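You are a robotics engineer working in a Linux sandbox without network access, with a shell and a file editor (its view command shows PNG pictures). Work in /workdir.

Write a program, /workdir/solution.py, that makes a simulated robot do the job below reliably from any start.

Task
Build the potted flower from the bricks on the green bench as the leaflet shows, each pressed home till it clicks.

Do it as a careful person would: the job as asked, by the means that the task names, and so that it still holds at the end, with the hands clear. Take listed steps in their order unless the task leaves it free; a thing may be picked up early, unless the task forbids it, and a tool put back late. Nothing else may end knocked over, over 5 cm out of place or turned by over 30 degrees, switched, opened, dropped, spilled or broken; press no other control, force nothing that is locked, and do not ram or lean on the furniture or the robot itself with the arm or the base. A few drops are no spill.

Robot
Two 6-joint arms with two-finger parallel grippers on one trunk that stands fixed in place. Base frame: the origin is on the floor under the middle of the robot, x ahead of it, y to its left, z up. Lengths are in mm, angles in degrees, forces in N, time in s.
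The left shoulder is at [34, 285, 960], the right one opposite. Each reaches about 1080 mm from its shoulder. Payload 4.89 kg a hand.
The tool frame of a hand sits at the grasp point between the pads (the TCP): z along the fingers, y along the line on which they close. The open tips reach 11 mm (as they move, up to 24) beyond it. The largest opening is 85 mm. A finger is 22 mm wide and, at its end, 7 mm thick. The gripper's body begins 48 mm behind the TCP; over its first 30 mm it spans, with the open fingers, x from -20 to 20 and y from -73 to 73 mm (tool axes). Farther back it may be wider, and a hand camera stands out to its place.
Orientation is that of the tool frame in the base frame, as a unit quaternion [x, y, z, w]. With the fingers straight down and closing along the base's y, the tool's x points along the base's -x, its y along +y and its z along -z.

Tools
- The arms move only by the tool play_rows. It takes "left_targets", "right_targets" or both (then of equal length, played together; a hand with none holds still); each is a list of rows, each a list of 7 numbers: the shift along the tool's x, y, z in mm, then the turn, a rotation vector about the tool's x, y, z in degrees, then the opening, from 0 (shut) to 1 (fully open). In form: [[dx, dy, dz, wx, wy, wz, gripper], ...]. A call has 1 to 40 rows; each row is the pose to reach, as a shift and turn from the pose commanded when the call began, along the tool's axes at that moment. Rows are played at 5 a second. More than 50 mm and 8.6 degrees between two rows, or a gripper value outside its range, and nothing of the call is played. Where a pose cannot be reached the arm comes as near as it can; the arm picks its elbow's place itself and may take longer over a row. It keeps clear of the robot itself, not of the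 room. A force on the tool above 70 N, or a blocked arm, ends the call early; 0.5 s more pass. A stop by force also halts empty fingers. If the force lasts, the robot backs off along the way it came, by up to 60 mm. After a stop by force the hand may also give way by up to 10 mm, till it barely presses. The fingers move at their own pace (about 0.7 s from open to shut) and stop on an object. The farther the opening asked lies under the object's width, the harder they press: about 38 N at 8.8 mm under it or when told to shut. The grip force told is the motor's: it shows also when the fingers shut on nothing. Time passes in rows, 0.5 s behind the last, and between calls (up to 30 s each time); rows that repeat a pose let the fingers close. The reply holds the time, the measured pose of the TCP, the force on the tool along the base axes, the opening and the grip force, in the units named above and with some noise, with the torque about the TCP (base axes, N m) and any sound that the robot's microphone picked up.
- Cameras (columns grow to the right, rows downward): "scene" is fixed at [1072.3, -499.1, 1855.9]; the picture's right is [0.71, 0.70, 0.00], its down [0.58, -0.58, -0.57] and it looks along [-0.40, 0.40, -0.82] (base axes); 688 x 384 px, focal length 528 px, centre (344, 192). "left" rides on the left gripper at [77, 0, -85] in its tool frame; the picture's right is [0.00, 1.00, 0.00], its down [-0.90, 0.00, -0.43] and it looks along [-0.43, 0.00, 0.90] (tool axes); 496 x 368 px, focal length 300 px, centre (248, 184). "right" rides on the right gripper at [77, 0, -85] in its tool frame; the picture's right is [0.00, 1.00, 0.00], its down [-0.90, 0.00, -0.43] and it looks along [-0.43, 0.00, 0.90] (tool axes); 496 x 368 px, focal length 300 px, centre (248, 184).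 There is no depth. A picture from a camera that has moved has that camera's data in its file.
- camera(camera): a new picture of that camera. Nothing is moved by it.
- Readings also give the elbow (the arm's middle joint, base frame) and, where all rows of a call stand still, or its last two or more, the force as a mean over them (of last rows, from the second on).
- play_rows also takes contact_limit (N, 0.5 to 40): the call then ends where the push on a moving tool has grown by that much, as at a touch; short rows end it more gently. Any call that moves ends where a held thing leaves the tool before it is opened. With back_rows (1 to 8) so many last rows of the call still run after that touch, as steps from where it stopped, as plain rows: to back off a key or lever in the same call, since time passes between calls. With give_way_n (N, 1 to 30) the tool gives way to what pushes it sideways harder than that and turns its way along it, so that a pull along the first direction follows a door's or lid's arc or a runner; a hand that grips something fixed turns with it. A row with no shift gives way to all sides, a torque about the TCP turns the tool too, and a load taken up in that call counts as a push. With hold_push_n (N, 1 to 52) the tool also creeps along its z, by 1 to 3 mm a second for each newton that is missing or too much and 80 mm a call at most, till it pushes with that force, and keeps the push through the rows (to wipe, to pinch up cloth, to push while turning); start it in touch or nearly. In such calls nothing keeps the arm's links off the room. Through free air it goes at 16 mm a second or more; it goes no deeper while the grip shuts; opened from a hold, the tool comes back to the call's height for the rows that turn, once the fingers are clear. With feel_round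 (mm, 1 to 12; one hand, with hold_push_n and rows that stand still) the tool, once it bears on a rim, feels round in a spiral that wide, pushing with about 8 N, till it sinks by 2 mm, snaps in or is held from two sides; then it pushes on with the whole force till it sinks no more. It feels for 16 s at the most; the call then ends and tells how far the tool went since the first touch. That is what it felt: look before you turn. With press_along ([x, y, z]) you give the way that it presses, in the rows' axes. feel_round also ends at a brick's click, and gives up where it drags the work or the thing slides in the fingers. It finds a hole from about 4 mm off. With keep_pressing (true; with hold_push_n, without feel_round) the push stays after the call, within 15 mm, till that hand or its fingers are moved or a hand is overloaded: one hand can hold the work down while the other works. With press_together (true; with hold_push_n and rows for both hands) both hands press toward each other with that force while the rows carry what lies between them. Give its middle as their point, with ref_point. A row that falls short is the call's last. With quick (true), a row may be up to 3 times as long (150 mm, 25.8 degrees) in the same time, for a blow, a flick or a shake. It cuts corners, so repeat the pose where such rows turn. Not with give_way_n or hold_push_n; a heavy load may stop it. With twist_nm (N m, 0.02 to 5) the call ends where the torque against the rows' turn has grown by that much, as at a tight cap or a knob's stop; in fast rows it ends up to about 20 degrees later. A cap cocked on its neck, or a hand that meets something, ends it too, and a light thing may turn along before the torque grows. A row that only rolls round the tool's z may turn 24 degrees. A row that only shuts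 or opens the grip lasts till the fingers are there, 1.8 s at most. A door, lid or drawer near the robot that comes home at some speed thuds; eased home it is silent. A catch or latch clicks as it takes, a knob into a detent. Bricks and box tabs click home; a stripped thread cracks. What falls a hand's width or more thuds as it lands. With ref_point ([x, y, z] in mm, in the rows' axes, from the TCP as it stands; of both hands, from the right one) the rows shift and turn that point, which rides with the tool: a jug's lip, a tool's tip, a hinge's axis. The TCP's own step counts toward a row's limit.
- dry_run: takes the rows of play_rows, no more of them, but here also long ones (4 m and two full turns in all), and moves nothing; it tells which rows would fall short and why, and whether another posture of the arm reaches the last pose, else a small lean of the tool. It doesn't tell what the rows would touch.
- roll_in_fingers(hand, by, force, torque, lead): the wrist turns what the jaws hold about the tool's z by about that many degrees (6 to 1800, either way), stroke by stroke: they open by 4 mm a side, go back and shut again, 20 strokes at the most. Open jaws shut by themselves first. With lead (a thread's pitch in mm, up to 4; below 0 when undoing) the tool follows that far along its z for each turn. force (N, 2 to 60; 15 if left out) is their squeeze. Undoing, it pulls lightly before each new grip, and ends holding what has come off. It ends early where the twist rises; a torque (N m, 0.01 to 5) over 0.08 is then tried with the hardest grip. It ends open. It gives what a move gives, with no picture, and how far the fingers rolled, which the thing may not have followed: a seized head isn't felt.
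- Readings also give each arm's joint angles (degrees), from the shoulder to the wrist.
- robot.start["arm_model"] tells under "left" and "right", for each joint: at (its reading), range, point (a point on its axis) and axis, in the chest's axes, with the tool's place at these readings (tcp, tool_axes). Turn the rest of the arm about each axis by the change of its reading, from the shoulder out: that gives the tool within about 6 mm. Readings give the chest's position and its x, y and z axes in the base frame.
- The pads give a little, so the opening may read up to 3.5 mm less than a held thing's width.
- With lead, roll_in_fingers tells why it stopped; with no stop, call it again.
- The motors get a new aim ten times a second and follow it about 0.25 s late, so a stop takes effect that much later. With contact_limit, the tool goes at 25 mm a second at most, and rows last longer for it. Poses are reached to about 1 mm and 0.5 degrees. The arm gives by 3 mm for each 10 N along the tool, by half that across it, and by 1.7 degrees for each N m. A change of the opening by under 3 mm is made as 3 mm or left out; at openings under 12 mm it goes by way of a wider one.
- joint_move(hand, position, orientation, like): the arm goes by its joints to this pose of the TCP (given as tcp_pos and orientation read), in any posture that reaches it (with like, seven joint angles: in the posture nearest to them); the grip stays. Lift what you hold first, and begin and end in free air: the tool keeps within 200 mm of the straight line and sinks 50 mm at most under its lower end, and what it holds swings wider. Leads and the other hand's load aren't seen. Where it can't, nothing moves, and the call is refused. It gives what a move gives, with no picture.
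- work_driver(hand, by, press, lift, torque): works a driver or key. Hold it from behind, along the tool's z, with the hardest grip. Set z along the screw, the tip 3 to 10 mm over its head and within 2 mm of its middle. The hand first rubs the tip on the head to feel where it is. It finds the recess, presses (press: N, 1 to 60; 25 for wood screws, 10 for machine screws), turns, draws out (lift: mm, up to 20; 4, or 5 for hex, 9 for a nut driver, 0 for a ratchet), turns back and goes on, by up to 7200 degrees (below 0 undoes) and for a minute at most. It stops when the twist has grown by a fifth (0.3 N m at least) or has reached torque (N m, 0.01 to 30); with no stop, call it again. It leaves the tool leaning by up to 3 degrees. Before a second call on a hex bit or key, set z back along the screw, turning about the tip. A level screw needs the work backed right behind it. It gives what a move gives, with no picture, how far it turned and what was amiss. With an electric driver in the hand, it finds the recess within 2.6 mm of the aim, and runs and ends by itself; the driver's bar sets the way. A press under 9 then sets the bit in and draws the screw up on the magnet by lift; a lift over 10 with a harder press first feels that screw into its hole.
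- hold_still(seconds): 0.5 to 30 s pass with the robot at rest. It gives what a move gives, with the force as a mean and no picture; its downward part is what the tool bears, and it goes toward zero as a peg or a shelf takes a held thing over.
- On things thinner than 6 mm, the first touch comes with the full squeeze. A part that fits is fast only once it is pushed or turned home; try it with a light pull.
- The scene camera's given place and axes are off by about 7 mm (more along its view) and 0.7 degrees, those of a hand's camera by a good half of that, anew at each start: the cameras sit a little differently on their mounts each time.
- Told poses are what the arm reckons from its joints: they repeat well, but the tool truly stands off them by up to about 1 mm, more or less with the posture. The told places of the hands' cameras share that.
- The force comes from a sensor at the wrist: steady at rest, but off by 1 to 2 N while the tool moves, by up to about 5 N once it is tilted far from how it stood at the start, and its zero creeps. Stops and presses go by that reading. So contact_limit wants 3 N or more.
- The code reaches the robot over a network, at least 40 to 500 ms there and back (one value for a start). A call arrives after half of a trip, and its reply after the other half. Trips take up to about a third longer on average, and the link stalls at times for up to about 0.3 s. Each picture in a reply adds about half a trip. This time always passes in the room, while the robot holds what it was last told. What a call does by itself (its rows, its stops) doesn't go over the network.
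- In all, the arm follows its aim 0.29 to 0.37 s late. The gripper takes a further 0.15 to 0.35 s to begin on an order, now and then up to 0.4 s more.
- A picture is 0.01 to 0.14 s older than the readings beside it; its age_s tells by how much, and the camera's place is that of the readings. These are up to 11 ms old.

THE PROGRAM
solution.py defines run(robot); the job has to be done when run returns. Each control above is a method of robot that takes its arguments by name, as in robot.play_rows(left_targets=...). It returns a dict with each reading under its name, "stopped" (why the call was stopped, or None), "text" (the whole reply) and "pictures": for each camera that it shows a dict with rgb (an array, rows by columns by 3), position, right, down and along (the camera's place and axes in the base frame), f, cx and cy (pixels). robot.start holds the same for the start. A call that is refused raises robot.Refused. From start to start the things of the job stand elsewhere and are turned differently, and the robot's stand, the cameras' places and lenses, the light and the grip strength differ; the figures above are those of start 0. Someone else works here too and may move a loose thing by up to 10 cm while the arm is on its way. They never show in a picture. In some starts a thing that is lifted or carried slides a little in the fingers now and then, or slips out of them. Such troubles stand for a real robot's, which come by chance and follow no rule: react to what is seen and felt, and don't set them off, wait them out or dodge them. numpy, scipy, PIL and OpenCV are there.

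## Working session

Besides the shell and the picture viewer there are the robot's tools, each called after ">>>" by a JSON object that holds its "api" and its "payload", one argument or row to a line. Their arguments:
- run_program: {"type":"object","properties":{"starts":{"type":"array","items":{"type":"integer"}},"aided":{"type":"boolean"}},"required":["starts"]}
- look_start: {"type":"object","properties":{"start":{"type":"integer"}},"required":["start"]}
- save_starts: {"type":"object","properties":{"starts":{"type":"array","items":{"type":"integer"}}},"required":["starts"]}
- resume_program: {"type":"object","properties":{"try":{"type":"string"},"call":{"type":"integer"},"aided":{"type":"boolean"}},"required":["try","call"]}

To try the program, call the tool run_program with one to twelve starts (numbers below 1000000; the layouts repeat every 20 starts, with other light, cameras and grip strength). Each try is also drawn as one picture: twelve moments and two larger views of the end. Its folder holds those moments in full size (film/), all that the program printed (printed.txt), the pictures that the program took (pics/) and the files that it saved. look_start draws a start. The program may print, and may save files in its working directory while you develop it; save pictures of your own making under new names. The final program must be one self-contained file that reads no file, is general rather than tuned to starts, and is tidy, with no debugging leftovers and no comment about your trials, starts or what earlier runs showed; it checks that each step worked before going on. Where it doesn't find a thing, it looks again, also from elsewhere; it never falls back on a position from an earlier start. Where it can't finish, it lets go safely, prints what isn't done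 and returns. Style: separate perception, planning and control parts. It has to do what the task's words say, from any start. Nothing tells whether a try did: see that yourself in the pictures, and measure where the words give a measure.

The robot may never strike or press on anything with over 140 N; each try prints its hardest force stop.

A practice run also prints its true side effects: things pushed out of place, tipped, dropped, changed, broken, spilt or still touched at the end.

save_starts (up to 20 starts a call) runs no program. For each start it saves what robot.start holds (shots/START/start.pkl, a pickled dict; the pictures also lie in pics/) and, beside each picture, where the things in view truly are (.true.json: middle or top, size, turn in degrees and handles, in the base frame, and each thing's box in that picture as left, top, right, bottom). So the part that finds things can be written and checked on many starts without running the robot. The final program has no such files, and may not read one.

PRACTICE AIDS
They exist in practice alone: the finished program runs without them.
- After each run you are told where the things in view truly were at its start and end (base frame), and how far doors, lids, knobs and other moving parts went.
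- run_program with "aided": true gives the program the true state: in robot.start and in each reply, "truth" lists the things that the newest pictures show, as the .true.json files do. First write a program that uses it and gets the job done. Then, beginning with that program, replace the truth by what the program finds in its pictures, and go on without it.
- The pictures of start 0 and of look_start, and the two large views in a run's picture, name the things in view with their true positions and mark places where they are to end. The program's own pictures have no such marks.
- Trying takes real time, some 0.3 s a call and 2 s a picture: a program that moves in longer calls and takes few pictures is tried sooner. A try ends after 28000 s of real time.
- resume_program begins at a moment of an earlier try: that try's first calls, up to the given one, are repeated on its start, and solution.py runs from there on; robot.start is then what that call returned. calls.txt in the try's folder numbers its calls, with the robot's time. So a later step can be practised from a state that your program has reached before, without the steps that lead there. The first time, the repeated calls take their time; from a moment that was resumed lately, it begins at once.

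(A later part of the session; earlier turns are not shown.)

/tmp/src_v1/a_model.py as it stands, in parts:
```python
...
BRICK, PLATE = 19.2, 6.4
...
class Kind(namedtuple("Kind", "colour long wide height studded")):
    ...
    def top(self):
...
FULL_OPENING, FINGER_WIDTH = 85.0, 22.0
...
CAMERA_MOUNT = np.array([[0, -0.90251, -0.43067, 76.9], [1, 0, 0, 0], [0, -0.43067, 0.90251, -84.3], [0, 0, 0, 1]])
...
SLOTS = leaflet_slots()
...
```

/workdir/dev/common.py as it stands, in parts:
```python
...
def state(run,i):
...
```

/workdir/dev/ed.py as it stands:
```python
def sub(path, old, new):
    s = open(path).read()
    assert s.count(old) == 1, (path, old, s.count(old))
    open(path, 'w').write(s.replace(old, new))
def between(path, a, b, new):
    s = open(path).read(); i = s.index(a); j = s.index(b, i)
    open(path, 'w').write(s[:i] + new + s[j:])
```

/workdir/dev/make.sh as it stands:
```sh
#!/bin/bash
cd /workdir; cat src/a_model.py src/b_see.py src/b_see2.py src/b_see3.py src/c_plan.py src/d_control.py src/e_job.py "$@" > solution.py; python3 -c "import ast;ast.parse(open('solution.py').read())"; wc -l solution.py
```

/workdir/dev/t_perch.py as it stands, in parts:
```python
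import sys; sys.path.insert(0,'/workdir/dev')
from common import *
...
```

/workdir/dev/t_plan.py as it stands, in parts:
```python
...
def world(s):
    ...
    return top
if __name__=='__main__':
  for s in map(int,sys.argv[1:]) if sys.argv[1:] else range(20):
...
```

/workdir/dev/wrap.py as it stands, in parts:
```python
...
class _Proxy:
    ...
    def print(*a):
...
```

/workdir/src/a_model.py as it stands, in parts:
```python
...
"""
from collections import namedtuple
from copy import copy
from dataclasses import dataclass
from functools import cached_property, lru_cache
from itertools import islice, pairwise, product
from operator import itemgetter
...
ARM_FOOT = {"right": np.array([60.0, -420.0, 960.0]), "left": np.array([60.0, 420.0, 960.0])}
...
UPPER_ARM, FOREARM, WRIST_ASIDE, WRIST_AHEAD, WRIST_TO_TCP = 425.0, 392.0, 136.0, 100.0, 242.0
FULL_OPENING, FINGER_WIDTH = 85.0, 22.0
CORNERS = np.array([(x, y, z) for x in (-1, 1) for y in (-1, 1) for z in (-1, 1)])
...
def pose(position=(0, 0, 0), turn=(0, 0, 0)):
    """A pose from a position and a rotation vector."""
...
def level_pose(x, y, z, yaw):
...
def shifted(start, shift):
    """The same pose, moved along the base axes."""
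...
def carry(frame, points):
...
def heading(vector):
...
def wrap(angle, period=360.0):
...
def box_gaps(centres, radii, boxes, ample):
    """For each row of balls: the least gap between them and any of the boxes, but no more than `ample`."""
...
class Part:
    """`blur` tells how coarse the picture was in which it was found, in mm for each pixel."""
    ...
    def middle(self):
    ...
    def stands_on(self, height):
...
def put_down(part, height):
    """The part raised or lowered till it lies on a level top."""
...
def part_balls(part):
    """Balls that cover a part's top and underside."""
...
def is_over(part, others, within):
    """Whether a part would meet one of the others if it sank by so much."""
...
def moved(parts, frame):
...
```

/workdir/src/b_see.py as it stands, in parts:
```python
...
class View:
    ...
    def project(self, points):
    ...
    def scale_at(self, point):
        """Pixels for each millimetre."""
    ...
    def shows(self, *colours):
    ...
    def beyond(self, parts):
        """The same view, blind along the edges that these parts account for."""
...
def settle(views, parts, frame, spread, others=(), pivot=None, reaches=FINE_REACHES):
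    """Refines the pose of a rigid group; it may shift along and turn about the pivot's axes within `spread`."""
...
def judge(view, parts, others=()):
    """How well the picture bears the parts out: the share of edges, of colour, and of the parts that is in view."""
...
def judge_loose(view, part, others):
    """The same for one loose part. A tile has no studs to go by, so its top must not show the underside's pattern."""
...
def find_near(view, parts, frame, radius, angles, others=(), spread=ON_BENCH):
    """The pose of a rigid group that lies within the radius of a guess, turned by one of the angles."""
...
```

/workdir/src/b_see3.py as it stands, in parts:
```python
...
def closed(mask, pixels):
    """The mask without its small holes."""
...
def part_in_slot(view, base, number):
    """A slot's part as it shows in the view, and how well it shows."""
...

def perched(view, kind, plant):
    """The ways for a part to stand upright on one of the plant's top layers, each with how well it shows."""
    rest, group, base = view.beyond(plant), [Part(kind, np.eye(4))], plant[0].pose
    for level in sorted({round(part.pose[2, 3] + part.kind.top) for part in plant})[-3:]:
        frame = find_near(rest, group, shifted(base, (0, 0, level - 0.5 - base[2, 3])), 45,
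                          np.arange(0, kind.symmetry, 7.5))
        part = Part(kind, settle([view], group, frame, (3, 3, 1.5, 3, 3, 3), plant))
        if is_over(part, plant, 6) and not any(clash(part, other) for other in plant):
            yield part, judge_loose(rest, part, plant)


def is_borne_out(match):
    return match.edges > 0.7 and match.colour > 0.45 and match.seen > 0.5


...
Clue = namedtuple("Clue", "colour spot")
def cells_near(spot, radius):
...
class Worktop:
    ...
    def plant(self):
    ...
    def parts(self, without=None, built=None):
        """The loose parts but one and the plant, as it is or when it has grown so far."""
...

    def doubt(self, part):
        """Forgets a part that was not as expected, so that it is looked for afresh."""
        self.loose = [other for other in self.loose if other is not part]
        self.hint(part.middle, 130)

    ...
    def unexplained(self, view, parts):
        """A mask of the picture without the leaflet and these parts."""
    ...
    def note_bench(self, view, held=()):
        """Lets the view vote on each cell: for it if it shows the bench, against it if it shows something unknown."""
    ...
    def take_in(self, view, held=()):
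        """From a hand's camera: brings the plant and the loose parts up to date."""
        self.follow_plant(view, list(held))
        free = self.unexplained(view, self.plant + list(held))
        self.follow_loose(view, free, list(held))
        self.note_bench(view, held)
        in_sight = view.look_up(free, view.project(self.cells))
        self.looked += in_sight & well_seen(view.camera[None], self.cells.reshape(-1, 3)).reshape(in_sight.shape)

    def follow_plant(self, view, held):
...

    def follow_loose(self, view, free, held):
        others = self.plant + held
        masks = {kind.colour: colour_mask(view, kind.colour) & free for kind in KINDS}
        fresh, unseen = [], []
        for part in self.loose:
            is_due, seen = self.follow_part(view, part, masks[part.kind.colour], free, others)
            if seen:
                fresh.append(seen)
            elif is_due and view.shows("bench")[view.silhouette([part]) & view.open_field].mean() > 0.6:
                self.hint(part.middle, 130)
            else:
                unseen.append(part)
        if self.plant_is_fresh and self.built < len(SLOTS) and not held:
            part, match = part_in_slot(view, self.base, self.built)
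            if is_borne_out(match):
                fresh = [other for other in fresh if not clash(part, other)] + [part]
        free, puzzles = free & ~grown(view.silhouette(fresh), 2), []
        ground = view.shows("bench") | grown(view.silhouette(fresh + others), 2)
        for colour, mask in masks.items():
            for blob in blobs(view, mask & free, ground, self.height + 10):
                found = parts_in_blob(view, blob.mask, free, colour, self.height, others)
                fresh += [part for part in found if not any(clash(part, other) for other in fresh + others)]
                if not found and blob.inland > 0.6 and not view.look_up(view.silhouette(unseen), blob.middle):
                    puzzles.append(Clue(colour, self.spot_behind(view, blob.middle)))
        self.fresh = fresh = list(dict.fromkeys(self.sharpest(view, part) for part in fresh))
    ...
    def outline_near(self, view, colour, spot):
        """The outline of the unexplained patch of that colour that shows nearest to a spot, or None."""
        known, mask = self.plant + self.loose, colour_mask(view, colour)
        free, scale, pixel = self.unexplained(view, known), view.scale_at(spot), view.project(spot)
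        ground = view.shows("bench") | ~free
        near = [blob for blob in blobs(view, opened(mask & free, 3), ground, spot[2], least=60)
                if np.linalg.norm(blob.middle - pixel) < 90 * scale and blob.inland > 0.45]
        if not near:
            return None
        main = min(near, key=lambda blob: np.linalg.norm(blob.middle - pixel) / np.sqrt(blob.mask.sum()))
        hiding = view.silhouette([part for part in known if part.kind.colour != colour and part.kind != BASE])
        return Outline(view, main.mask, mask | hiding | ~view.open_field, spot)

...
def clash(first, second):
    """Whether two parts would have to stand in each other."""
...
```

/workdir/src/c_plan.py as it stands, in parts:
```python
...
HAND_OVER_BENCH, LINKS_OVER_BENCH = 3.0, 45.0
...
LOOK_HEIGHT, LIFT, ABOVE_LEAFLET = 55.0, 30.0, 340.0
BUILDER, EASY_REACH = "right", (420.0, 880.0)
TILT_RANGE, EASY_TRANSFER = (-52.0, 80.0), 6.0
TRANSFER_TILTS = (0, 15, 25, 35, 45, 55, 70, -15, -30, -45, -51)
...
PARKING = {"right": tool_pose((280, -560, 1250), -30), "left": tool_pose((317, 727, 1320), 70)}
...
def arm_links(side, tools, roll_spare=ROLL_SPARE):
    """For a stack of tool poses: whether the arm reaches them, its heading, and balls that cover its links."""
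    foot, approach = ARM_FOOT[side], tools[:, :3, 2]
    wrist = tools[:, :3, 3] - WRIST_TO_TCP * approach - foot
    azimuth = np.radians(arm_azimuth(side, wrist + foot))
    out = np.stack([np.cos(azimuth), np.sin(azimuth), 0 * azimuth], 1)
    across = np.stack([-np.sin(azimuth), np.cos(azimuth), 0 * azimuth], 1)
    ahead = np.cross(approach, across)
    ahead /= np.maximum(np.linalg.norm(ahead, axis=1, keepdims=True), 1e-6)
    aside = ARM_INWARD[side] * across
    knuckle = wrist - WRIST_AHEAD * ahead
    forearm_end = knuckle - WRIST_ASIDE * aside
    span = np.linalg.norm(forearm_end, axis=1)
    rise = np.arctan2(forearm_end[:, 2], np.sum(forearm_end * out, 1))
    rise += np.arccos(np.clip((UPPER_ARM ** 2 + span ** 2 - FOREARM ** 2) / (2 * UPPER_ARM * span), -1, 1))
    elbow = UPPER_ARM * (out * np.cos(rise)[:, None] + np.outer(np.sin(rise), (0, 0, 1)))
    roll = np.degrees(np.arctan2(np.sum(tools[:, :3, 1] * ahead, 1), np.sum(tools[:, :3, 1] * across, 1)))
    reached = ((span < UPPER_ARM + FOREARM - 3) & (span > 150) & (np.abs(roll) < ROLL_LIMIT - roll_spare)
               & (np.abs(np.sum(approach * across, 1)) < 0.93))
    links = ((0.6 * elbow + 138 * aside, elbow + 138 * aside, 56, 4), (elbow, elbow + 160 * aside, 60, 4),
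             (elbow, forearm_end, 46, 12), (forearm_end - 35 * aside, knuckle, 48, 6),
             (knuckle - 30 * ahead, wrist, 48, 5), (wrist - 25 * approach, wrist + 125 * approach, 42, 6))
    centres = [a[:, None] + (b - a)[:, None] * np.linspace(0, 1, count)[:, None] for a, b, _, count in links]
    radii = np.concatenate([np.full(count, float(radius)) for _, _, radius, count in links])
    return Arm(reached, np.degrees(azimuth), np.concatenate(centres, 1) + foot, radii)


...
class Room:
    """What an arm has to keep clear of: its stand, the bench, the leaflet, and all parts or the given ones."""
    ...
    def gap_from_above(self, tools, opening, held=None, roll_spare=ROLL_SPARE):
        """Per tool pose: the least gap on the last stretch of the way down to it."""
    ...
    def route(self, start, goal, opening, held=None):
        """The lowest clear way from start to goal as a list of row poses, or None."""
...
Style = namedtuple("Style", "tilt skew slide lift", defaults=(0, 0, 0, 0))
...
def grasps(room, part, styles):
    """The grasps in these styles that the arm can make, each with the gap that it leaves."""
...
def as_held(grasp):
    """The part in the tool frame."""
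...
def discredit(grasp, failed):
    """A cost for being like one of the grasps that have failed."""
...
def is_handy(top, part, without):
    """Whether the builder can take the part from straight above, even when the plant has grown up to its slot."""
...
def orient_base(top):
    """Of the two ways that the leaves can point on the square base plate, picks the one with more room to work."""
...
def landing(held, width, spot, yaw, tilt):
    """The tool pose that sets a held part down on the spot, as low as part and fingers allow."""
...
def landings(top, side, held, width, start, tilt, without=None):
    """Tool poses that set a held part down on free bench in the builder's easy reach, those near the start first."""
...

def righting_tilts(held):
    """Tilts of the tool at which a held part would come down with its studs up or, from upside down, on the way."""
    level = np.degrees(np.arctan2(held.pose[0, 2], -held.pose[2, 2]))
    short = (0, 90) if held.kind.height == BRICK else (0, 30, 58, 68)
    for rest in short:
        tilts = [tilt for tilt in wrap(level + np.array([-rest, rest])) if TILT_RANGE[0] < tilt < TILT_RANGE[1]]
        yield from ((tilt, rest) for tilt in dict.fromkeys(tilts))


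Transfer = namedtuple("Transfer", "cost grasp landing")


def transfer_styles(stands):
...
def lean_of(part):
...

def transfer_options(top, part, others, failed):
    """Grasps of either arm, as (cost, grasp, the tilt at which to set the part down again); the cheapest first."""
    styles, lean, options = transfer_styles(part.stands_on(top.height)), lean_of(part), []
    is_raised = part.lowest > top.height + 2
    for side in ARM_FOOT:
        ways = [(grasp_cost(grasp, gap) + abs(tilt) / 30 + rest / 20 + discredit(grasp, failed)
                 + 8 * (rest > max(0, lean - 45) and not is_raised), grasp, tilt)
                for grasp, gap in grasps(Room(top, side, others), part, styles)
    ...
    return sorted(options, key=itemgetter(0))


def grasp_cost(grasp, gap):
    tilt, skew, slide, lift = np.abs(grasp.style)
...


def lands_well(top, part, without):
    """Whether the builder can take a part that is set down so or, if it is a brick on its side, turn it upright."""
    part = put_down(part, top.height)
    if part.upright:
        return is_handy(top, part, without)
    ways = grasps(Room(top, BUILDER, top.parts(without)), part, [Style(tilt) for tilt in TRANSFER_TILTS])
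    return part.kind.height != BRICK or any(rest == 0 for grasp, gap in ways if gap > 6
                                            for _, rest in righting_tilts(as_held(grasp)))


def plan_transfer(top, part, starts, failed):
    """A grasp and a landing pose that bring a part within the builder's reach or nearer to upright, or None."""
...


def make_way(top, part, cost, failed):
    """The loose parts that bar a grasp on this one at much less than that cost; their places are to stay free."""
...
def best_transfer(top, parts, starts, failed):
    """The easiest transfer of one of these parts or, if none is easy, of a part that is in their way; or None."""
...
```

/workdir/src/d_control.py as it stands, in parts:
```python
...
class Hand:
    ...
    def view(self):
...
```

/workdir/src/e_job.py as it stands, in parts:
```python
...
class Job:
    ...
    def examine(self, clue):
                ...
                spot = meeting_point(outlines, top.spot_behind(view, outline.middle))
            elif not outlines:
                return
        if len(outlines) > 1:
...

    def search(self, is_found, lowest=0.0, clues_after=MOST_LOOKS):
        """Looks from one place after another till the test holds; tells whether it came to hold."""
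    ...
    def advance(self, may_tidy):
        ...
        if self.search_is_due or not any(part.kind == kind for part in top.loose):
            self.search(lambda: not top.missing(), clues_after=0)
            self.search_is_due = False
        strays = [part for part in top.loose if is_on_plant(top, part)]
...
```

```bash
cd /workdir && python3 - <<'E'
import sys; sys.path.insert(0,'dev')
from ed import sub,between
between('src/b_see3.py','def perched(view, kind, plant):','def is_borne_out(','''def perched(view, kind, plant):
    """The ways for a part to stand on one of the plant's top layers, judged by edges that are not the plant's."""
    rest, group, base = view.beyond(plant), [Part(kind, np.eye(4))], plant[0].pose
    for level in sorted({round(part.pose[2, 3] + part.kind.top) for part in plant})[-3:]:
        frame = find_near(rest, group, shifted(base, (0, 0, level - 0.5 - base[2, 3])), 45,
                          np.arange(0, kind.symmetry, 7.5))
        part = Part(kind, settle([view], group, frame, (3, 3, 1.5, 3, 3, 3), plant))
        match = judge_loose(rest, part, plant)
        if (match.edges > 0.68 and match.colour > 0.45 and match.seen > 0.25
                and is_over(part, plant, 6) and not any(clash(part, other) for other in plant)):
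            yield part


''')
sub('src/b_see3.py','''            part, match = part_in_slot(view, self.base, self.built)
            if is_borne_out(match):
                fresh = [other for other in fresh if not clash(part, other)] + [part]
        free, puzzles''','''            fresh = self.with_parts_on_plant(view, fresh)
        free, puzzles''')
sub('src/b_see3.py','''    def follow_loose(self, view, free, held):''','''    def with_parts_on_plant(self, view, known):
        """The known parts and any that stand loose on the plant; of two in one place, the one that shows better."""
        part, match = part_in_slot(view, self.base, self.built)
        missing, found = self.missing(), [part] if is_borne_out(match) else []
        if len(missing) < 3:
            found += [part for kind in missing for part in perched(view, kind, self.plant)]
        for part in found:
            rivals = [part] + [other for other in known if clash(part, other)]
            best = max(rivals, key=lambda rival: judge(view, [rival], self.plant).edges)
            known = [other for other in known if other not in rivals] + [best]
        return known

    def follow_loose(self, view, free, held):''')
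sub('src/b_see3.py','''        self.note_bench(view, held)
        in_sight''','''        self.note_bench(view, held)
        if self.plant_is_fresh and not self.missing(held):
            self.clues, self.hinted[:] = [], False
        in_sight''')
sub('src/b_see3.py','''        free, scale, pixel = self.unexplained(view, known), view.scale_at(spot), view.project(spot)
        ground = view.shows("bench") | ~free
''','''        free = self.unexplained(view, [part for part in known if part.kind.colour == colour])
        ground, scale, pixel = view.shows("bench") | ~self.unexplained(view, known), view.scale_at(spot), view.project(spot)
''')
sub('src/b_see3.py','''    def doubt(self, part):''','''    def suspect_plant(self):
        """Adds the top of the plant as the last place to look at closely for each missing colour."""
        spot = carry(self.base, (0, 0, self.plant[-1].pose[2, 3] + self.plant[-1].kind.top - self.height + 10))
        self.clues = [Clue(kind.colour, spot) for kind in self.missing()[:2]] + self.clues

    def doubt(self, part):''')
sub('src/e_job.py','''            elif not outlines:
                return''','''            elif not outlines and (len(eyes) > 1 or spot[2] < top.height + 15):
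                return''')
sub('src/e_job.py','''            self.search(lambda: not top.missing(), clues_after=0)
''','''            top.suspect_plant()
            self.search(lambda: not top.missing(), clues_after=1)
''')
E
grep -n "clues" src/*.py
```

```text
src/b_see3.py:301:        self.loose, self.clues = [], []
src/b_see3.py:345:        self.clues = [clue for clue in self.clues if clue.colour != colour or np.linalg.norm(clue.spot - spot) > 40]
src/b_see3.py:346:        self.clues.append(Clue(colour, spot))
src/b_see3.py:351:        self.clues = [Clue(kind.colour, spot) for kind in self.missing()[:2]] + self.clues
src/b_see3.py:396:            self.clues, self.hinted[:] = [], False
src/b_see3.py:487:        self.clues = [clue for clue in self.clues
src/e_job.py:90:    def search(self, is_found, lowest=0.0, clues_after=MOST_LOOKS):
src/e_job.py:97:            clues = [clue for clue in top.clues if clue.colour in wanted and not any(
src/e_job.py:99:            if clues and count >= clues_after:
src/e_job.py:100:                examined.append(clues[-1])
src/e_job.py:101:                top.clues = [clue for clue in top.clues if clue is not clues[-1]]
src/e_job.py:102:                self.examine(clues[-1])
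src/e_job.py:130:        top.loose, top.clues, top.looked[:] = [], [], 0
src/e_job.py:133:        self.attempt(lambda: self.search(lambda: not top.missing(), clues_after=3))
src/e_job.py:207:        top.clues.pop()
src/e_job.py:449:            self.search(lambda: not top.missing(), clues_after=1)
```

```bash
cd /workdir && export OMP_NUM_THREADS=1; grep -A1 -E '^(440|461|473|9[5-9][0-9]) ' runs/020_start22/log.txt | cut -c1-170 | head -30; cat > /tmp/t5.py <<'E'
import sys; sys.path.insert(0,'/workdir/dev')
from common import *
for stop in (461,974):
    top,d=state('020_start22',stop); top.cluttered[:]=False; top.caution=1
    print(stop,top.base[:3,3].round(),top.leaflet[:3,3].round(),[(str(p.kind),p.middle.round(),p.pose[:3,2].round(1)) for p in top.loose])
    for k in range(8):
        t=time.time(); r=best_transfer(top,[p for p in top.loose if not is_handy(top,p,p)],PARKING,[])
        if r is None: print('none',round(time.time()-t)); break
        c,g,tool=r;q=moved([as_held(g)],tool)[0];p=g.part
        print(f' [{p.kind} {p.middle[:2].round()} {c:.1f}{g.side[0]} {tuple(g.style)} -> {q.middle[:2].round()} {q.pose[:3,2].round(1)}]',round(time.time()-t));top.loose.remove(p);top.loose.append(put_down(q,top.height))
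E
python3 /tmp/t5.py
```

```text
440 Moving the red 2x4 brick to where it is easier to take.
440    7.5 right (45, 0, 0, 0) [573. 296. 753.] [-0. -0. -1.] [563. 252. 766.] [ 23. -45.]
461 Moving the red 2x2 brick to where it is easier to take.
461    0.0 right (0, 0, 0, 0) [439. 112. 749.] [ 0. -0.  1.] [435. 105. 769.] [-164.    0.]
473 Moving the red 2x2 brick to where it is easier to take.
473    0.0 right (0, 0, 0, 0) [435. 105. 749.] [0. 0. 1.] [435. 105. 769.] [16. -0.]
486 Moving the red 2x2 brick to where it is easier to take.
--
951 Moving the red 2x2 brick to where it is easier to take.
951    0.0 right (0, 0, 0, 0) [435. 105. 749.] [0. 0. 1.] [435. 105. 769.] [-70.   0.]
974 Trouble: DROPPED yellow 2x2 brick slot 10 back 55.
975 The yellow 2x2 brick has slipped out of the fingers.
975    [673. 102. 896.]
989 Trouble: no yellow 2x2 brick can be taken.
1003 Trouble: no yellow 2x2 brick can be taken.
461 [628.  76. 740.] [769. 320. 740.] [('red 2x2 brick', array([439., 112., 749.]), array([ 0., -0.,  1.])), ('yellow 2x2 brick', array([742., 128., 749.]), array([-0., -0.,  1.])), ('red 2x2 brick', array([703., 212., 749.]), array([-0., -0.,  1.])), ('red 2x4 brick', array([839., -15., 749.]), array([-0.,  0.,  1.])), ('white 2x2 tile', array([479.,  45., 743.]), array([ 0., -0.,  1.])), ('red 2x4 brick', array([569., 255., 755.]), array([ 0.9,  0.4, -0. ]))]
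 [red 2x2 brick [439. 112.] 0.0r (0, 0, 0, 0) -> [450. 240.] [ 0. -0.  1.]] 8
 [white 2x2 tile [479.  45.] 0.0r (0, 0, 0, 0) -> [405. -45.] [ 0. -0.  1.]] 3
 [white 2x2 tile [405. -45.] 0.0r (0, 0, 0, 0) -> [720. -45.] [-0. -0.  1.]] 3
 [white 2x2 tile [720. -45.] 0.0r (0, 0, 0, 0) -> [480. 345.] [0. 0. 1.]] 4
 [red 2x4 brick [569. 255.] 16.5l (0, 0, 0, 0) -> [435. 375.] [ 0.4 -0.9  0. ]] 7
none 4
974 [628.  77. 740.] [769. 320. 740.] [('red 2x2 brick', array([702., 212., 749.]), array([-0., -0.,  1.])), ('white 2x2 tile', array([480.,  44., 743.]), array([-0.,  0.,  1.])), ('red 2x2 brick', array([435., 105., 749.]), array([-0.,  0.,  1.])), ('red 2x4 brick', array([571., 255., 755.]), array([0.9, 0.3, 0. ]))]
 [red 2x2 brick [435. 105.] 0.0r (0, 0, 0, 0) -> [450. 210.] [0. 0. 1.]] 5
 [white 2x2 tile [480.  44.] 0.0r (0, 0, 0, 0) -> [405. -45.] [0. 0. 1.]] 3
 [white 2x2 tile [405. -45.] 0.0r (0, 0, 0, 0) -> [720. -45.] [ 0. -0.  1.]] 4
 [white 2x2 tile [720. -45.] 0.0r (0, 0, 0, 0) -> [825. -45.] [ 0. -0.  1.]] 3
 [white 2x2 tile [825. -45.] 0.0r (0, 0, 0, 0) -> [795.  60.] [ 0. -0.  1.]] 2
 [white 2x2 tile [795.  60.] 0.0r (0, 0, 0, 0) -> [480. 330.] [ 0. -0.  1.]] 3
 [red 2x4 brick [571. 255.] 16.5l (0, 0, 0, 0) -> [420. 330.] [ 0.7 -0.7  0. ]] 5
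none 5
```

```bash
cd /workdir && export OMP_NUM_THREADS=1; python3 - <<'E'
import sys; sys.path.insert(0,'dev')
from ed import sub,between
between('src/c_plan.py','def make_way(','def best_transfer(','''def make_way(top, part, cost, failed):
    """The loose parts that bar a grasp on this one at much less than that cost; their places are to stay free."""
    def gap(parts):
        return Room(top, grasp.side, parts).gap_from_above([grasp.tool], grasp.opening)[0]

    for least, grasp, _ in transfer_options(top, part, top.plant, failed)[:1]:
        if least < cost - 3:
            blockers = [other for other in top.loose if other is not part and gap([other]) < min(6, gap([]))]
            hand = carry(grasp.tool, [(0, 0, 0), (0, 0, -100), CAMERA_MOUNT[:3, 3]])
            for spot in [*hand, *(other.middle for other in blockers)]:
                top.cluttered |= cells_near(spot, 60)
            return blockers
    return []


''')
E
cat >> /tmp/t5.py <<'E'
    p=[p for p in top.loose if not p.upright][0]
    for cost,g,tilt in transfer_options(top,p,top.parts(p),[]):
        room, held = Room(top, g.side, top.parts(p)), as_held(g)
        r=room.route(PARKING[g.side], shifted(g.tool, (0, 0, LOOK_HEIGHT)), FULL_OPENING)
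        tools=list(islice(landings(top, g.side, held, g.width, g.tool, tilt, p), 36))
        print(round(cost,1),g.side,tuple(g.style),round(tilt),bool(r),len(tools),sum(lands_well(top, moved([held], tool)[0], p) for tool in tools))
E
python3 /tmp/t5.py | cut -c1-150
```

```text
461 [628.  76. 740.] [769. 320. 740.] [('red 2x2 brick', array([439., 112., 749.]), array([ 0., -0.,  1.])), ('yellow 2x2 brick', array([742., 128., 7
 [red 2x4 brick [569. 255.] 12.5r (0, 0, 0, 0) -> [570. 255.] [ 1.  -0.1  0. ]] 6
 [red 2x4 brick [570. 255.] 8.0r (45, -20, 0, 0) -> [450. 255.] [-0.3 -0.2  0.9]] 3
 [red 2x4 brick [450. 255.] 1.7r (-15, 0, 0, 0) -> [450. 255.] [0. 0. 1.]] 1
none 0Traceback (most recent call last):
  File "/tmp/t5.py", line 11, in <module>
    p=[p for p in top.loose if not p.upright][0]
      ~~~~~~~~~~~~~~~~~~~~~~~~~~~~~~~~~~~~~~~^^^
IndexError: list index out of range
```

```bash
cd /workdir && export OMP_NUM_THREADS=1; cat /tmp/a.txt /tmp/b.txt; cat > dev/t_plan2.py <<'E'
exec(open('/workdir/dev/t_plan.py').read().split("if __name__")[0])
for s in map(int,sys.argv[1:]):
  for rep in range(2):
    dice=np.random.default_rng(s*10+rep); top=world(s); orient_base(top); top.leaflet_margin=np.array([20.,7,10]); n=int(dice.integers(0,14))
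    for sl in SLOTS[:n+1]: top.loose.remove([p for p in top.loose if p.kind==sl.kind][0])
    top.built=n; k=SLOTS[n].kind
    while True:
        xy=top.base[:2,3]+dice.normal(0,150,2); turn=[(90,0,0),(180,0,0),(0,90,0)][dice.integers(3 if k.long==2 else 2)] if k.height==BRICK else (180,0,0)
        p=put_down(Part(k,level_pose(*xy,740,dice.uniform(0,360))@pose(turn=turn)),740); b=part_balls(p)
        if closed(top.bare,7)[cells_near(p.middle,30)].all() and box_gaps(b[None,:,:3],b[:,3],Room(top).boxes,30.)[0]>1: break
    top.loose.append(p); t=time.time(); o=f'{k} {p.middle[:2].round()} {turn} base {top.base[:2,3].round()} n{n}:'; me=p
    for step in range(7):
        if me.upright and is_handy(top,me,me): o+=' OK'; break
        r=best_transfer(top,[me],PARKING,[])
        if r is None: o+=' NONE'; break
        c,g,tool=r;q=moved([as_held(g)],tool)[0]
        lean=lean_of(q)
        if k.height!=BRICK and g.part is me or lean<40: q=Part(q.kind,level_pose(*q.middle,heading(q.pose[:3,np.abs(q.pose[2,:2]).argmin()])))
        q=put_down(q,740); o+=f" [{'' if g.part is me else str(g.part.kind)} {c:.1f}{g.side[0]} -> {q.middle[:2].round()} {lean:.0f}]"
        top.loose.remove(g.part); top.loose.append(q); me=q if g.part is me else me
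    print(s,round(time.time()-t),o,flush=True)
E
timeout 570 python3 dev/t_plan2.py $(seq 0 19)
```

```text
020_start23 the green 2x2 brick of step 7 could not be set in
020_start23 229
020_start26 the red 2x2 brick of step 9 could not be set in
020_start26 209
020_start25 308Traceback (most recent call last):
  File "/workdir/dev/t_plan2.py", line 5, in <module>
    for sl in SLOTS[:n+1]: top.loose.remove([p for p in top.loose if p.kind==sl.kind][0])
                                            ~~~~~~~~~~~~~~~~~~~~~~~~~~~~~~~~~~~~~~~~~^^^
IndexError: list index out of range
```

```bash
cd /workdir && export OMP_NUM_THREADS=1; pkill -f looks.py; sed -i 's/    for sl in SLOTS\[:n+1\]: top.loose.remove(\[p for p in top.loose if p.kind==sl.kind\]\[0\])/    for sl in SLOTS[:n+1]: [top.loose.remove(q) for q in [p for p in top.loose if p.kind==sl.kind][:1]]/' dev/t_plan2.py; (timeout 570 python3 dev/t_plan2.py $(seq 0 9) > /tmp/a.txt 2>&1 &) ; timeout 560 python3 dev/t_plan2.py $(seq 10 19) > /tmp/b.txt 2>&1; sleep 5; cat /tmp/a.txt /tmp/b.txt | sed 's/ brick//; s/  */ /g'
```

```text
0 3 red 2x2 [578. 67.] (180, 0, 0) base [598. -29.] n11: [ 8.8r -> [570. 120.] 90] [ 3.0r -> [570. 120.] 0] OK
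0 8 green 2x2 [721. 21.] (180, 0, 0) base [598. -29.] n6: [red 2x4 brick 0.0r -> [855. -90.] 0] NONE
1 0 yellow 2x2 [436. 10.] (0, 90, 0) base [606. -26.] n10: [ 3.0r -> [435. 0.] 0] OK
1 1 orange 2x4 [812. 148.] (90, 0, 0) base [606. -26.] n1: [ 3.0r -> [690. 180.] 0] OK
2 0 red 2x2 [688. -6.] (90, 0, 0) base [627. 77.] n12: [ 3.0r -> [720. -45.] 0] OK
2 5 black 2x4 plate [620. -43.] (180, 0, 0) base [627. 77.] n4: NONE
3 4 orange 2x4 [ 578. -170.] (90, 0, 0) base [472. -33.] n1: [ 8.0r -> [705. -0.] 20] OK
3 1 green 2x6 plate [738. 147.] (180, 0, 0) base [472. -33.] n7: [ 7.1r -> [735. 120.] 68] OK
4 1 green 2x6 plate [341. -39.] (180, 0, 0) base [501. 75.] n7: [ 12.5r -> [345. -30.] 68] OK
4 1 red 2x4 [628. -21.] (90, 0, 0) base [501. 75.] n9: [ 3.0r -> [645. -15.] 0] OK
5 7 yellow 2x2 [581. 6.] (0, 90, 0) base [643. -93.] n10: [ 12.5r -> [555. 30.] 90] [ 6.3r -> [510. 90.] 0] OK
5 4 black 2x4 plate [550. -81.] (180, 0, 0) base [643. -93.] n5: [ 9.1r -> [480. -90.] 68] OK
6 1 orange 2x4 [ 817. -158.] (180, 0, 0) base [711. -86.] n2: [ 7.5r -> [ 825. -195.] 90] [ 3.0r -> [ 825. -195.] 0] OK
6 3 black 2x4 plate [ 765. -171.] (180, 0, 0) base [711. -86.] n5: [ 9.1r -> [ 825. -195.] 68] OK
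7 2 red 2x4 [430. 29.] (90, 0, 0) base [584. -98.] n9: [ 3.0r -> [435. 15.] 0] OK
7 1 red 2x4 [659. -21.] (180, 0, 0) base [584. -98.] n13: [ 7.5r -> [705. 0.] 90] [ 3.0r -> [720. -15.] 0] OK
8 0 red 2x2 [447. 46.] (90, 0, 0) base [ 516. -150.] n12: [ 3.0r -> [465. 45.] 0] OK
8 1 orange 2x4 [ 706. -151.] (90, 0, 0) base [ 516. -150.] n0: [red 2x4 brick 0.0r -> [ 900. -165.] 0] [ 3.0r -> [645. -0.] 0] OK
9 1 red 2x4 [581. -5.] (180, 0, 0) base [484. -6.] n9: [ 7.5r -> [645. 0.] 90] [ 3.0r -> [645. 0.] 0] OK
9 0 yellow 2x2 [581. -44.] (0, 90, 0) base [484. -6.] n10: [ 3.0r -> [630. -45.] 0] OK
10 2 yellow 2x2 [515. 145.] (90, 0, 0) base [612. 130.] n10: [ 8.5l -> [465. 165.] 0] OK
10 20 black 2x4 plate [431. 116.] (180, 0, 0) base [612. 130.] n4: [black 2x4 plate 0.0r -> [ 420. -120.] 0] [yellow 2x2 0.0r -> [405. -45.] 0] [red 2x2 brick 0.0r -> [ 585. -135.] 0] NONE
11 8 green 2x2 [ 561. -252.] (0, 90, 0) base [ 550. -438.] n8: NONE
11 6 green 2x2 [ 416. -414.] (90, 0, 0) base [ 550. -438.] n6: [red 2x4 brick 0.0r -> [ 570. -270.] 0] NONE
12 15 black 2x4 plate [717. -70.] (180, 0, 0) base [500. 46.] n4: [green 2x2 0.0r -> [840. -15.] 0] [red 2x4 brick 0.0r -> [750. 45.] 0] [ 13.1l -> [645. 135.] 68] OK
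12 9 orange 2x4 [413. 85.] (180, 0, 0) base [500. 46.] n3: [ 9.2r -> [360. 105.] 90] NONE
13 1 yellow 2x2 [ 917. -162.] (180, 0, 0) base [775. -50.] n10: [ 7.5r -> [ 900. -180.] 90] [ 3.0r -> [ 900. -165.] 0] OK
13 0 green 2x2 [ 962. -141.] (180, 0, 0) base [775. -50.] n6: [ 7.5r -> [ 900. -165.] 90] [ 3.0r -> [ 900. -165.] 0] OK
14 3 green 2x2 [318. -9.] (0, 90, 0) base [566. -83.] n8: [ 7.0l -> [315. -0.] 0] OK
14 2 black 2x4 plate [832. -86.] (180, 0, 0) base [566. -83.] n5: [ 9.1r -> [ 810. -105.] 68] OK
15 1 green 2x6 plate [738. 27.] (180, 0, 0) base [604. -36.] n7: [ 7.1r -> [750. 15.] 68] OK
15 1 yellow 2x2 [ 434. -206.] (180, 0, 0) base [604. -36.] n10: [ 7.5r -> [ 450. -210.] 90] [ 3.0r -> [ 465. -210.] 0] OK
16 5 orange 2x4 [ 727. -165.] (180, 0, 0) base [651. -64.] n0: [ 7.5r -> [825. -45.] 90] [red 2x4 brick 0.0r -> [750. 60.] 0] [ 3.0r -> [675. 90.] 0] OK
16 1 red 2x4 [792. 31.] (180, 0, 0) base [651. -64.] n13: [ 7.5r -> [795. 15.] 90] [ 3.0r -> [795. 0.] 0] OK
17 7 red 2x2 [ 912. -213.] (0, 90, 0) base [629. -96.] n11: [ 12.5r -> [ 870. -195.] 90] [ 12.5r -> [ 870. -195.] 90] [ 12.5r -> [ 765. -165.] 90] [ 8.0r -> [ 765. -165.] 20] OK
17 0 red 2x2 [650. -21.] (90, 0, 0) base [629. -96.] n11: [ 7.3r -> [690. 45.] 0] OK
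18 4 orange 2x4 [456. 61.] (90, 0, 0) base [676. -33.] n3: [ 14.1l -> [450. 60.] 20] OK
18 1 red 2x4 [469. 69.] (90, 0, 0) base [676. -33.] n9: [ 3.0r -> [465. 60.] 0] OK
19 10 black 2x4 plate [519. 132.] (180, 0, 0) base [704. 116.] n4: [black 2x4 plate 0.0r -> [600. 225.] 0] [red 2x2 2.8r -> [360. 90.] 0] NONE
19 3 orange 2x4 [636. 278.] (180, 0, 0) base [704. 116.] n1: [orange 2x4 brick 0.0r -> [420. 15.] 0] [ 10.8r -> [765. -30.] 90] [ 5.0r -> [780. -30.] 0] [ 0.0r -> [765. -30.] 0] OK
```

```bash
cd /workdir && export OMP_NUM_THREADS=1; python3 - <<'E'
import sys; sys.path.insert(0,'dev')
from ed import sub,between
between('src/c_plan.py','def righting_tilts(','Transfer = ','''def righting_tilts(held):
    """Tilts of the tool at which to set a held part down, each with how far from upright it then still is.

    A plate that is let go at a slant falls onto its underside.
    """
    level = np.degrees(np.arctan2(held.pose[0, 2], -held.pose[2, 2]))
    for rest in (0, 90, 180) if held.kind.height == BRICK else (0, 30, 58, 68, 180):
        tilts = [tilt for tilt in wrap(level + np.array([-rest, rest])) if TILT_RANGE[0] < tilt < TILT_RANGE[1]]
        yield from ((tilt, rest) for tilt in dict.fromkeys(np.round(tilts, 3)))


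''')
between('src/c_plan.py','def lands_well(','def plan_transfer(','''def lands_well(top, part, without):
    """Whether the builder can take a part that is set down so or, if it stays on its side or back, turn it on."""
    part = put_down(part, top.height)
    if part.upright:
        return is_handy(top, part, without)
    ways = grasps(Room(top, BUILDER, top.parts(without)), part, [Style(tilt) for tilt in TRANSFER_TILTS])
    return lean_of(part) < 75 or any(rest < lean_of(part) - 45 for grasp, gap in ways if gap > 10
                                     for _, rest in righting_tilts(as_held(grasp)))


''')
s=open('dev/t_plan2.py').read()
s=s.replace("if k.height!=BRICK and g.part is me or lean<40:","if lean<75:")
s=s.replace("o+=' NONE'; break","""o+=' NONE'
        if r is None:
            for cost,g,tilt in transfer_options(top,me,top.parts(me),[])[:5]:
                room, held = Room(top, g.side, top.parts(me)), as_held(g)
                rr=room.route(PARKING[g.side], shifted(g.tool, (0, 0, LOOK_HEIGHT)), FULL_OPENING)
                tools=list(islice(landings(top, g.side, held, g.width, g.tool, tilt, me), 36))
                o+=f"\\n     {cost:.1f} {g.side} {tuple(g.style)} {tilt:.0f} route {bool(rr)} landings {len(tools)} {sum(lands_well(top, moved([held], tool)[0], me) for tool in tools)}"
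            break""")
open('dev/t_plan2.py','w').write(s)
E
(timeout 570 python3 dev/t_plan2.py 0 2 10 17 > /tmp/a.txt 2>&1 &) ; timeout 560 python3 dev/t_plan2.py 11 12 19 > /tmp/b.txt 2>&1; sleep 10; cat /tmp/a.txt /tmp/b.txt | sed 's/ brick//; s/  */ /g'
```

```text
0 2 red 2x2 [578. 67.] (180, 0, 0) base [598. -29.] n11: [ 8.8r -> [570. 120.] 90] [ 3.0r -> [570. 120.] 0] OK
0 10 green 2x2 [721. 21.] (180, 0, 0) base [598. -29.] n6: [red 2x4 brick 0.0r -> [ 690. -150.] 0] NONE
 7.5 right (-15, 0, 0, 0) 75 route True landings 0 0
 7.5 right (-15, 0, 0, 0) 75 route True landings 0 0
 7.5 right (-30, 0, 0, 0) 60 route True landings 0 0
 7.5 right (-30, 0, 0, 0) 60 route True landings 0 0
 7.5 right (-30, 0, 0, 0) 60 route True landings 0 0
2 0 red 2x2 [688. -6.] (90, 0, 0) base [627. 77.] n12: [ 3.0r -> [720. -45.] 0] OK
2 7 black 2x4 plate [620. -43.] (180, 0, 0) base [627. 77.] n4: NONE
 7.0 right (-45, 0, 0, 0) 77 route True landings 0 0
 7.0 right (-45, 0, 0, 0) 77 route True landings 0 0
 7.1 right (-45, 0, 0, 0) 67 route True landings 0 0
 7.1 right (-45, 0, 0, 0) 67 route True landings 0 0
 8.0 right (-45, 0, 0, 2) 77 route True landings 0 0
10 2 yellow 2x2 [515. 145.] (90, 0, 0) base [612. 130.] n10: [ 8.5l -> [465. 165.] 0] OK
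10 20 black 2x4 plate [431. 116.] (180, 0, 0) base [612. 130.] n4: [black 2x4 plate 0.0r -> [ 420. -120.] 0] [yellow 2x2 0.0r -> [405. -45.] 0] [red 2x2 brick 0.0r -> [ 585. -135.] 0] NONE
 7.0 right (-45, 0, 0, 0) 77 route True landings 0 0
 7.0 right (-45, 0, 0, 0) 77 route True landings 0 0
 7.1 right (-45, 0, 0, 0) 67 route True landings 0 0
 7.1 right (-45, 0, 0, 0) 67 route True landings 0 0
 8.0 right (-45, 0, 0, 2) 77 route True landings 0 0
17 7 red 2x2 [ 912. -213.] (0, 90, 0) base [629. -96.] n11: [ 12.5r -> [ 870. -195.] 90] [ 12.5r -> [ 870. -195.] 90] [ 12.5r -> [ 765. -165.] 90] [ 8.0r -> [ 765. -165.] 20] OK
17 0 red 2x2 [650. -21.] (90, 0, 0) base [629. -96.] n11: [ 7.3r -> [690. 45.] 0] OK
11 10 green 2x2 [ 561. -252.] (0, 90, 0) base [ 550. -438.] n8: NONE
 3.0 right (-15, 0, 0, 0) 75 route True landings 0 0
 3.0 right (-30, 0, 0, 0) 60 route True landings 0 0
 4.0 right (-15, 0, 0, 2) 75 route True landings 0 0
 4.0 right (-30, 0, 0, 2) 60 route True landings 0 0
 5.5 right (-15, 0, 0, 5) 75 route True landings 0 0
11 8 green 2x2 [ 416. -414.] (90, 0, 0) base [ 550. -438.] n6: [red 2x4 brick 0.0r -> [ 570. -270.] 0] NONE
 3.0 right (-15, 0, 0, 0) 75 route True landings 0 0
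 4.0 right (-15, 0, 0, 2) 75 route True landings 0 0
 5.5 right (-15, 0, 0, 5) 75 route True landings 0 0
 8.0 right (-15, -20, 0, 0) 75 route True landings 0 0
 8.0 right (-30, -20, 0, 0) 60 route True landings 0 0
12 15 black 2x4 plate [717. -70.] (180, 0, 0) base [500. 46.] n4: [green 2x2 0.0r -> [840. -15.] 0] [red 2x4 brick 0.0r -> [750. 45.] 0] [ 13.1l -> [645. 135.] 68] OK
12 11 orange 2x4 [413. 85.] (180, 0, 0) base [500. 46.] n3: [ 9.2r -> [360. 105.] 90] NONE
 3.0 right (-15, 0, 0, 0) 75 route True landings 0 0
 4.0 right (-15, 0, 0, 2) 75 route True landings 0 0
 5.0 right (-15, 0, -16, 0) 75 route True landings 0 0
 5.0 right (-15, 0, 16, 0) 75 route True landings 0 0
 5.5 right (-15, 0, 0, 5) 75 route True landings 0 0
19 11 black 2x4 plate [519. 132.] (180, 0, 0) base [704. 116.] n4: [black 2x4 plate 0.0r -> [600. 225.] 0] [red 2x2 2.8r -> [360. 90.] 0] NONE
 7.0 right (-45, 0, 0, 0) 77 route True landings 0 0
 7.0 right (-45, 0, 0, 0) 77 route True landings 0 0
 7.1 right (-45, 0, 0, 0) 67 route True landings 0 0
 7.1 right (-45, 0, 0, 0) 67 route True landings 0 0
 8.0 right (-45, 0, 0, 2) 77 route True landings 0 0
19 3 orange 2x4 [636. 278.] (180, 0, 0) base [704. 116.] n1: [orange 2x4 brick 0.0r -> [420. 15.] 0] [ 10.8r -> [765. -30.] 90] [ 5.0r -> [780. -30.] 0] [ 0.0r -> [765. -30.] 0] OK
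```

```bash
cd /workdir && export OMP_NUM_THREADS=1; python3 - <<'E'
import sys; sys.path.insert(0,'dev')
from ed import sub,between
between('src/c_plan.py','def transfer_options(','def grasp_cost(','''def clears_bench(grasp, tilt):
    """Whether the wrist stays off the bench when the part is set down at that tilt."""
    tool = landing(as_held(grasp), grasp.width, np.zeros(3), 0, tilt)
    return carry(tool, (0, 0, -FLANGE_TO_TCP))[2] - FLANGE_RADIUS > LINKS_OVER_BENCH


def transfer_options(top, part, others, failed):
    """Grasps of either arm, as (cost, grasp, the tilt at which to set the part down again); the cheapest first."""
    styles, lean, groups = transfer_styles(part.stands_on(top.height)), lean_of(part), defaultdict(list)
    is_raised = part.lowest > top.height + 2
    for side in ARM_FOOT:
        for grasp, gap in grasps(Room(top, side, others), part, styles):
            for tilt, rest in righting_tilts(as_held(grasp)):
                if (rest < lean + 10 or is_raised) and clears_bench(grasp, tilt):
                    cost = grasp_cost(grasp, gap) + abs(tilt) / 30 + rest / 20 + discredit(grasp, failed)
                    groups[side, rest].append((cost + 8 * (rest > max(0, lean - 45) and not is_raised), grasp, tilt))
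    return sorted((way for ways in groups.values() for way in nsmallest(6, ways, itemgetter(0))), key=itemgetter(0))


''')
sub('src/c_plan.py','''    return lean_of(part) < 75 or any(rest < lean_of(part) - 45 for grasp, gap in ways if gap > 10
                                     for _, rest in righting_tilts(as_held(grasp)))''','''    return lean_of(part) < 75 or any(rest < lean_of(part) - 45 and clears_bench(grasp, tilt) for grasp, gap in ways
                                     if gap > 10 for tilt, rest in righting_tilts(as_held(grasp)))''')
sub('src/c_plan.py','''(knuckle - 30 * ahead, wrist, 48, 5), (wrist - 25 * approach, wrist + 125 * approach, 42, 6))''','''(knuckle - 30 * ahead, wrist, 48, 5),
             (wrist - 25 * approach, wrist + (WRIST_TO_TCP - FLANGE_TO_TCP) * approach, FLANGE_RADIUS, 6))''')
sub('src/a_model.py','FULL_OPENING, FINGER_WIDTH =','FLANGE_TO_TCP, FLANGE_RADIUS = 117.0, 42.0\nFULL_OPENING, FINGER_WIDTH =')
sub('src/a_model.py','from collections import namedtuple\n','from collections import defaultdict, namedtuple\n')
sub('src/a_model.py','from itertools import','from heapq import nsmallest\nfrom itertools import')
E
(timeout 570 python3 dev/t_plan2.py 0 2 10 17 > /tmp/a.txt 2>&1 &) ; timeout 560 python3 dev/t_plan2.py 11 12 19 > /tmp/b.txt 2>&1; sleep 10; cat /tmp/a.txt /tmp/b.txt | sed 's/ brick//; s/  */ /g'
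```

```text
0 1 red 2x2 [578. 67.] (180, 0, 0) base [598. -29.] n11: [ 8.8r -> [570. 120.] 90] [ 3.0r -> [570. 120.] 0] OK
0 0 green 2x2 [721. 21.] (180, 0, 0) base [598. -29.] n6: [ 10.8r -> [795. 15.] 90] [ 3.0r -> [795. 15.] 0] OK
2 0 red 2x2 [688. -6.] (90, 0, 0) base [627. 77.] n12: [ 3.0r -> [720. -45.] 0] OK
2 1 black 2x4 plate [620. -43.] (180, 0, 0) base [627. 77.] n4: [ 9.1r -> [735. -30.] 68] OK
10 0 yellow 2x2 [515. 145.] (90, 0, 0) base [612. 130.] n10: [ 8.5l -> [465. 165.] 0] OK
10 2 black 2x4 plate [431. 116.] (180, 0, 0) base [612. 130.] n4: [red 2x2 0.0r -> [405. -30.] 0] [ 11.1r -> [ 420. -120.] 68] OK
17 0 red 2x2 [ 912. -213.] (0, 90, 0) base [629. -96.] n11: [ 12.5r -> [ 900. -195.] 90] [ 3.0r -> [ 900. -195.] 0] OK
17 0 red 2x2 [650. -21.] (90, 0, 0) base [629. -96.] n11: [ 7.3r -> [690. 45.] 0] OK
11 1 green 2x2 [ 561. -252.] (0, 90, 0) base [ 550. -438.] n8: [yellow 2x2 brick 0.0r -> [ 495. -135.] 0] [red 2x2 brick 0.0r -> [ 435. -135.] 0] [ 3.0r -> [540. -90.] 0] OK
11 1 green 2x2 [ 416. -414.] (90, 0, 0) base [ 550. -438.] n6: [red 2x4 brick 0.0r -> [ 570. -270.] 0] [ 12.5r -> [ 510. -585.] 90] [ 3.0r -> [ 510. -585.] 0] OK
12 6 black 2x4 plate [717. -70.] (180, 0, 0) base [500. 46.] n4: [red 2x4 0.0r -> [810. -30.] 0] [ 9.1r -> [735. 30.] 68] OK
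12 5 orange 2x4 [413. 85.] (180, 0, 0) base [500. 46.] n3: [ 14.0l -> [ 525. -105.] 90] [ 8.0r -> [690. -45.] 20] OK
19 2 black 2x4 plate [519. 132.] (180, 0, 0) base [704. 116.] n4: [red 2x2 2.8r -> [480. 225.] 0] [ 9.1r -> [555. 225.] 68] OK
19 3 orange 2x4 [636. 278.] (180, 0, 0) base [704. 116.] n1: [orange 2x4 brick 0.0r -> [420. 15.] 0] [black 2x4 plate 0.0r -> [450. 255.] 0] [ 10.0r -> [390. -45.] 90] [ 3.0r -> [375. -45.] 0] OK
```

```bash
cd /workdir && export OMP_NUM_THREADS=1; sed -i 's/for rep in range(2):/for rep in range(2,8):/' dev/t_plan2.py; (timeout 570 python3 dev/t_plan2.py $(seq 0 9) > /tmp/a.txt 2>&1 &) ; timeout 560 python3 dev/t_plan2.py $(seq 10 19) > /tmp/b.txt 2>&1; sleep 15; cat /tmp/a.txt /tmp/b.txt | grep -c OK; cat /tmp/a.txt /tmp/b.txt | grep -v OK | sed 's/ brick//; s/  */ /g'
```

```text
116
0 4 red 2x2 [210. 42.] (90, 0, 0) base [598. -29.] n11: NONE
 17.4 right (55, 0, 0, 0) 55 route True landings 36 0
 18.2 left (25, 0, 0, 0) 25 route True landings 36 0
 18.4 right (55, 0, 0, 2) 55 route True landings 36 0
 18.8 left (35, 0, 0, 0) 35 route True landings 36 0
 19.2 left (25, 0, 0, 2) 25 route True landings 36 0
10 0 green 2x2 [946. 276.] (90, 0, 0) base [612. 130.] n6: NONE
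13 0 green 2x2 [1003. 210.] (0, 90, 0) base [775. -50.] n6: NONE
15 12 black 2x4 plate [544. -9.] (180, 0, 0) base [604. -36.] n4: [red 2x2 0.0r -> [660. 105.] 0] NONE
 19.0 right (-30, 0, 0, 0) -30 route True landings 36 0
 19.1 right (0, 0, 0, 0) 0 route True landings 36 0
 19.1 right (0, 0, 0, 0) 0 route True landings 36 0
 19.1 right (25, 0, 0, 0) 25 route True landings 36 0
 19.3 right (15, 0, 0, 0) 15 route True landings 36 0
```

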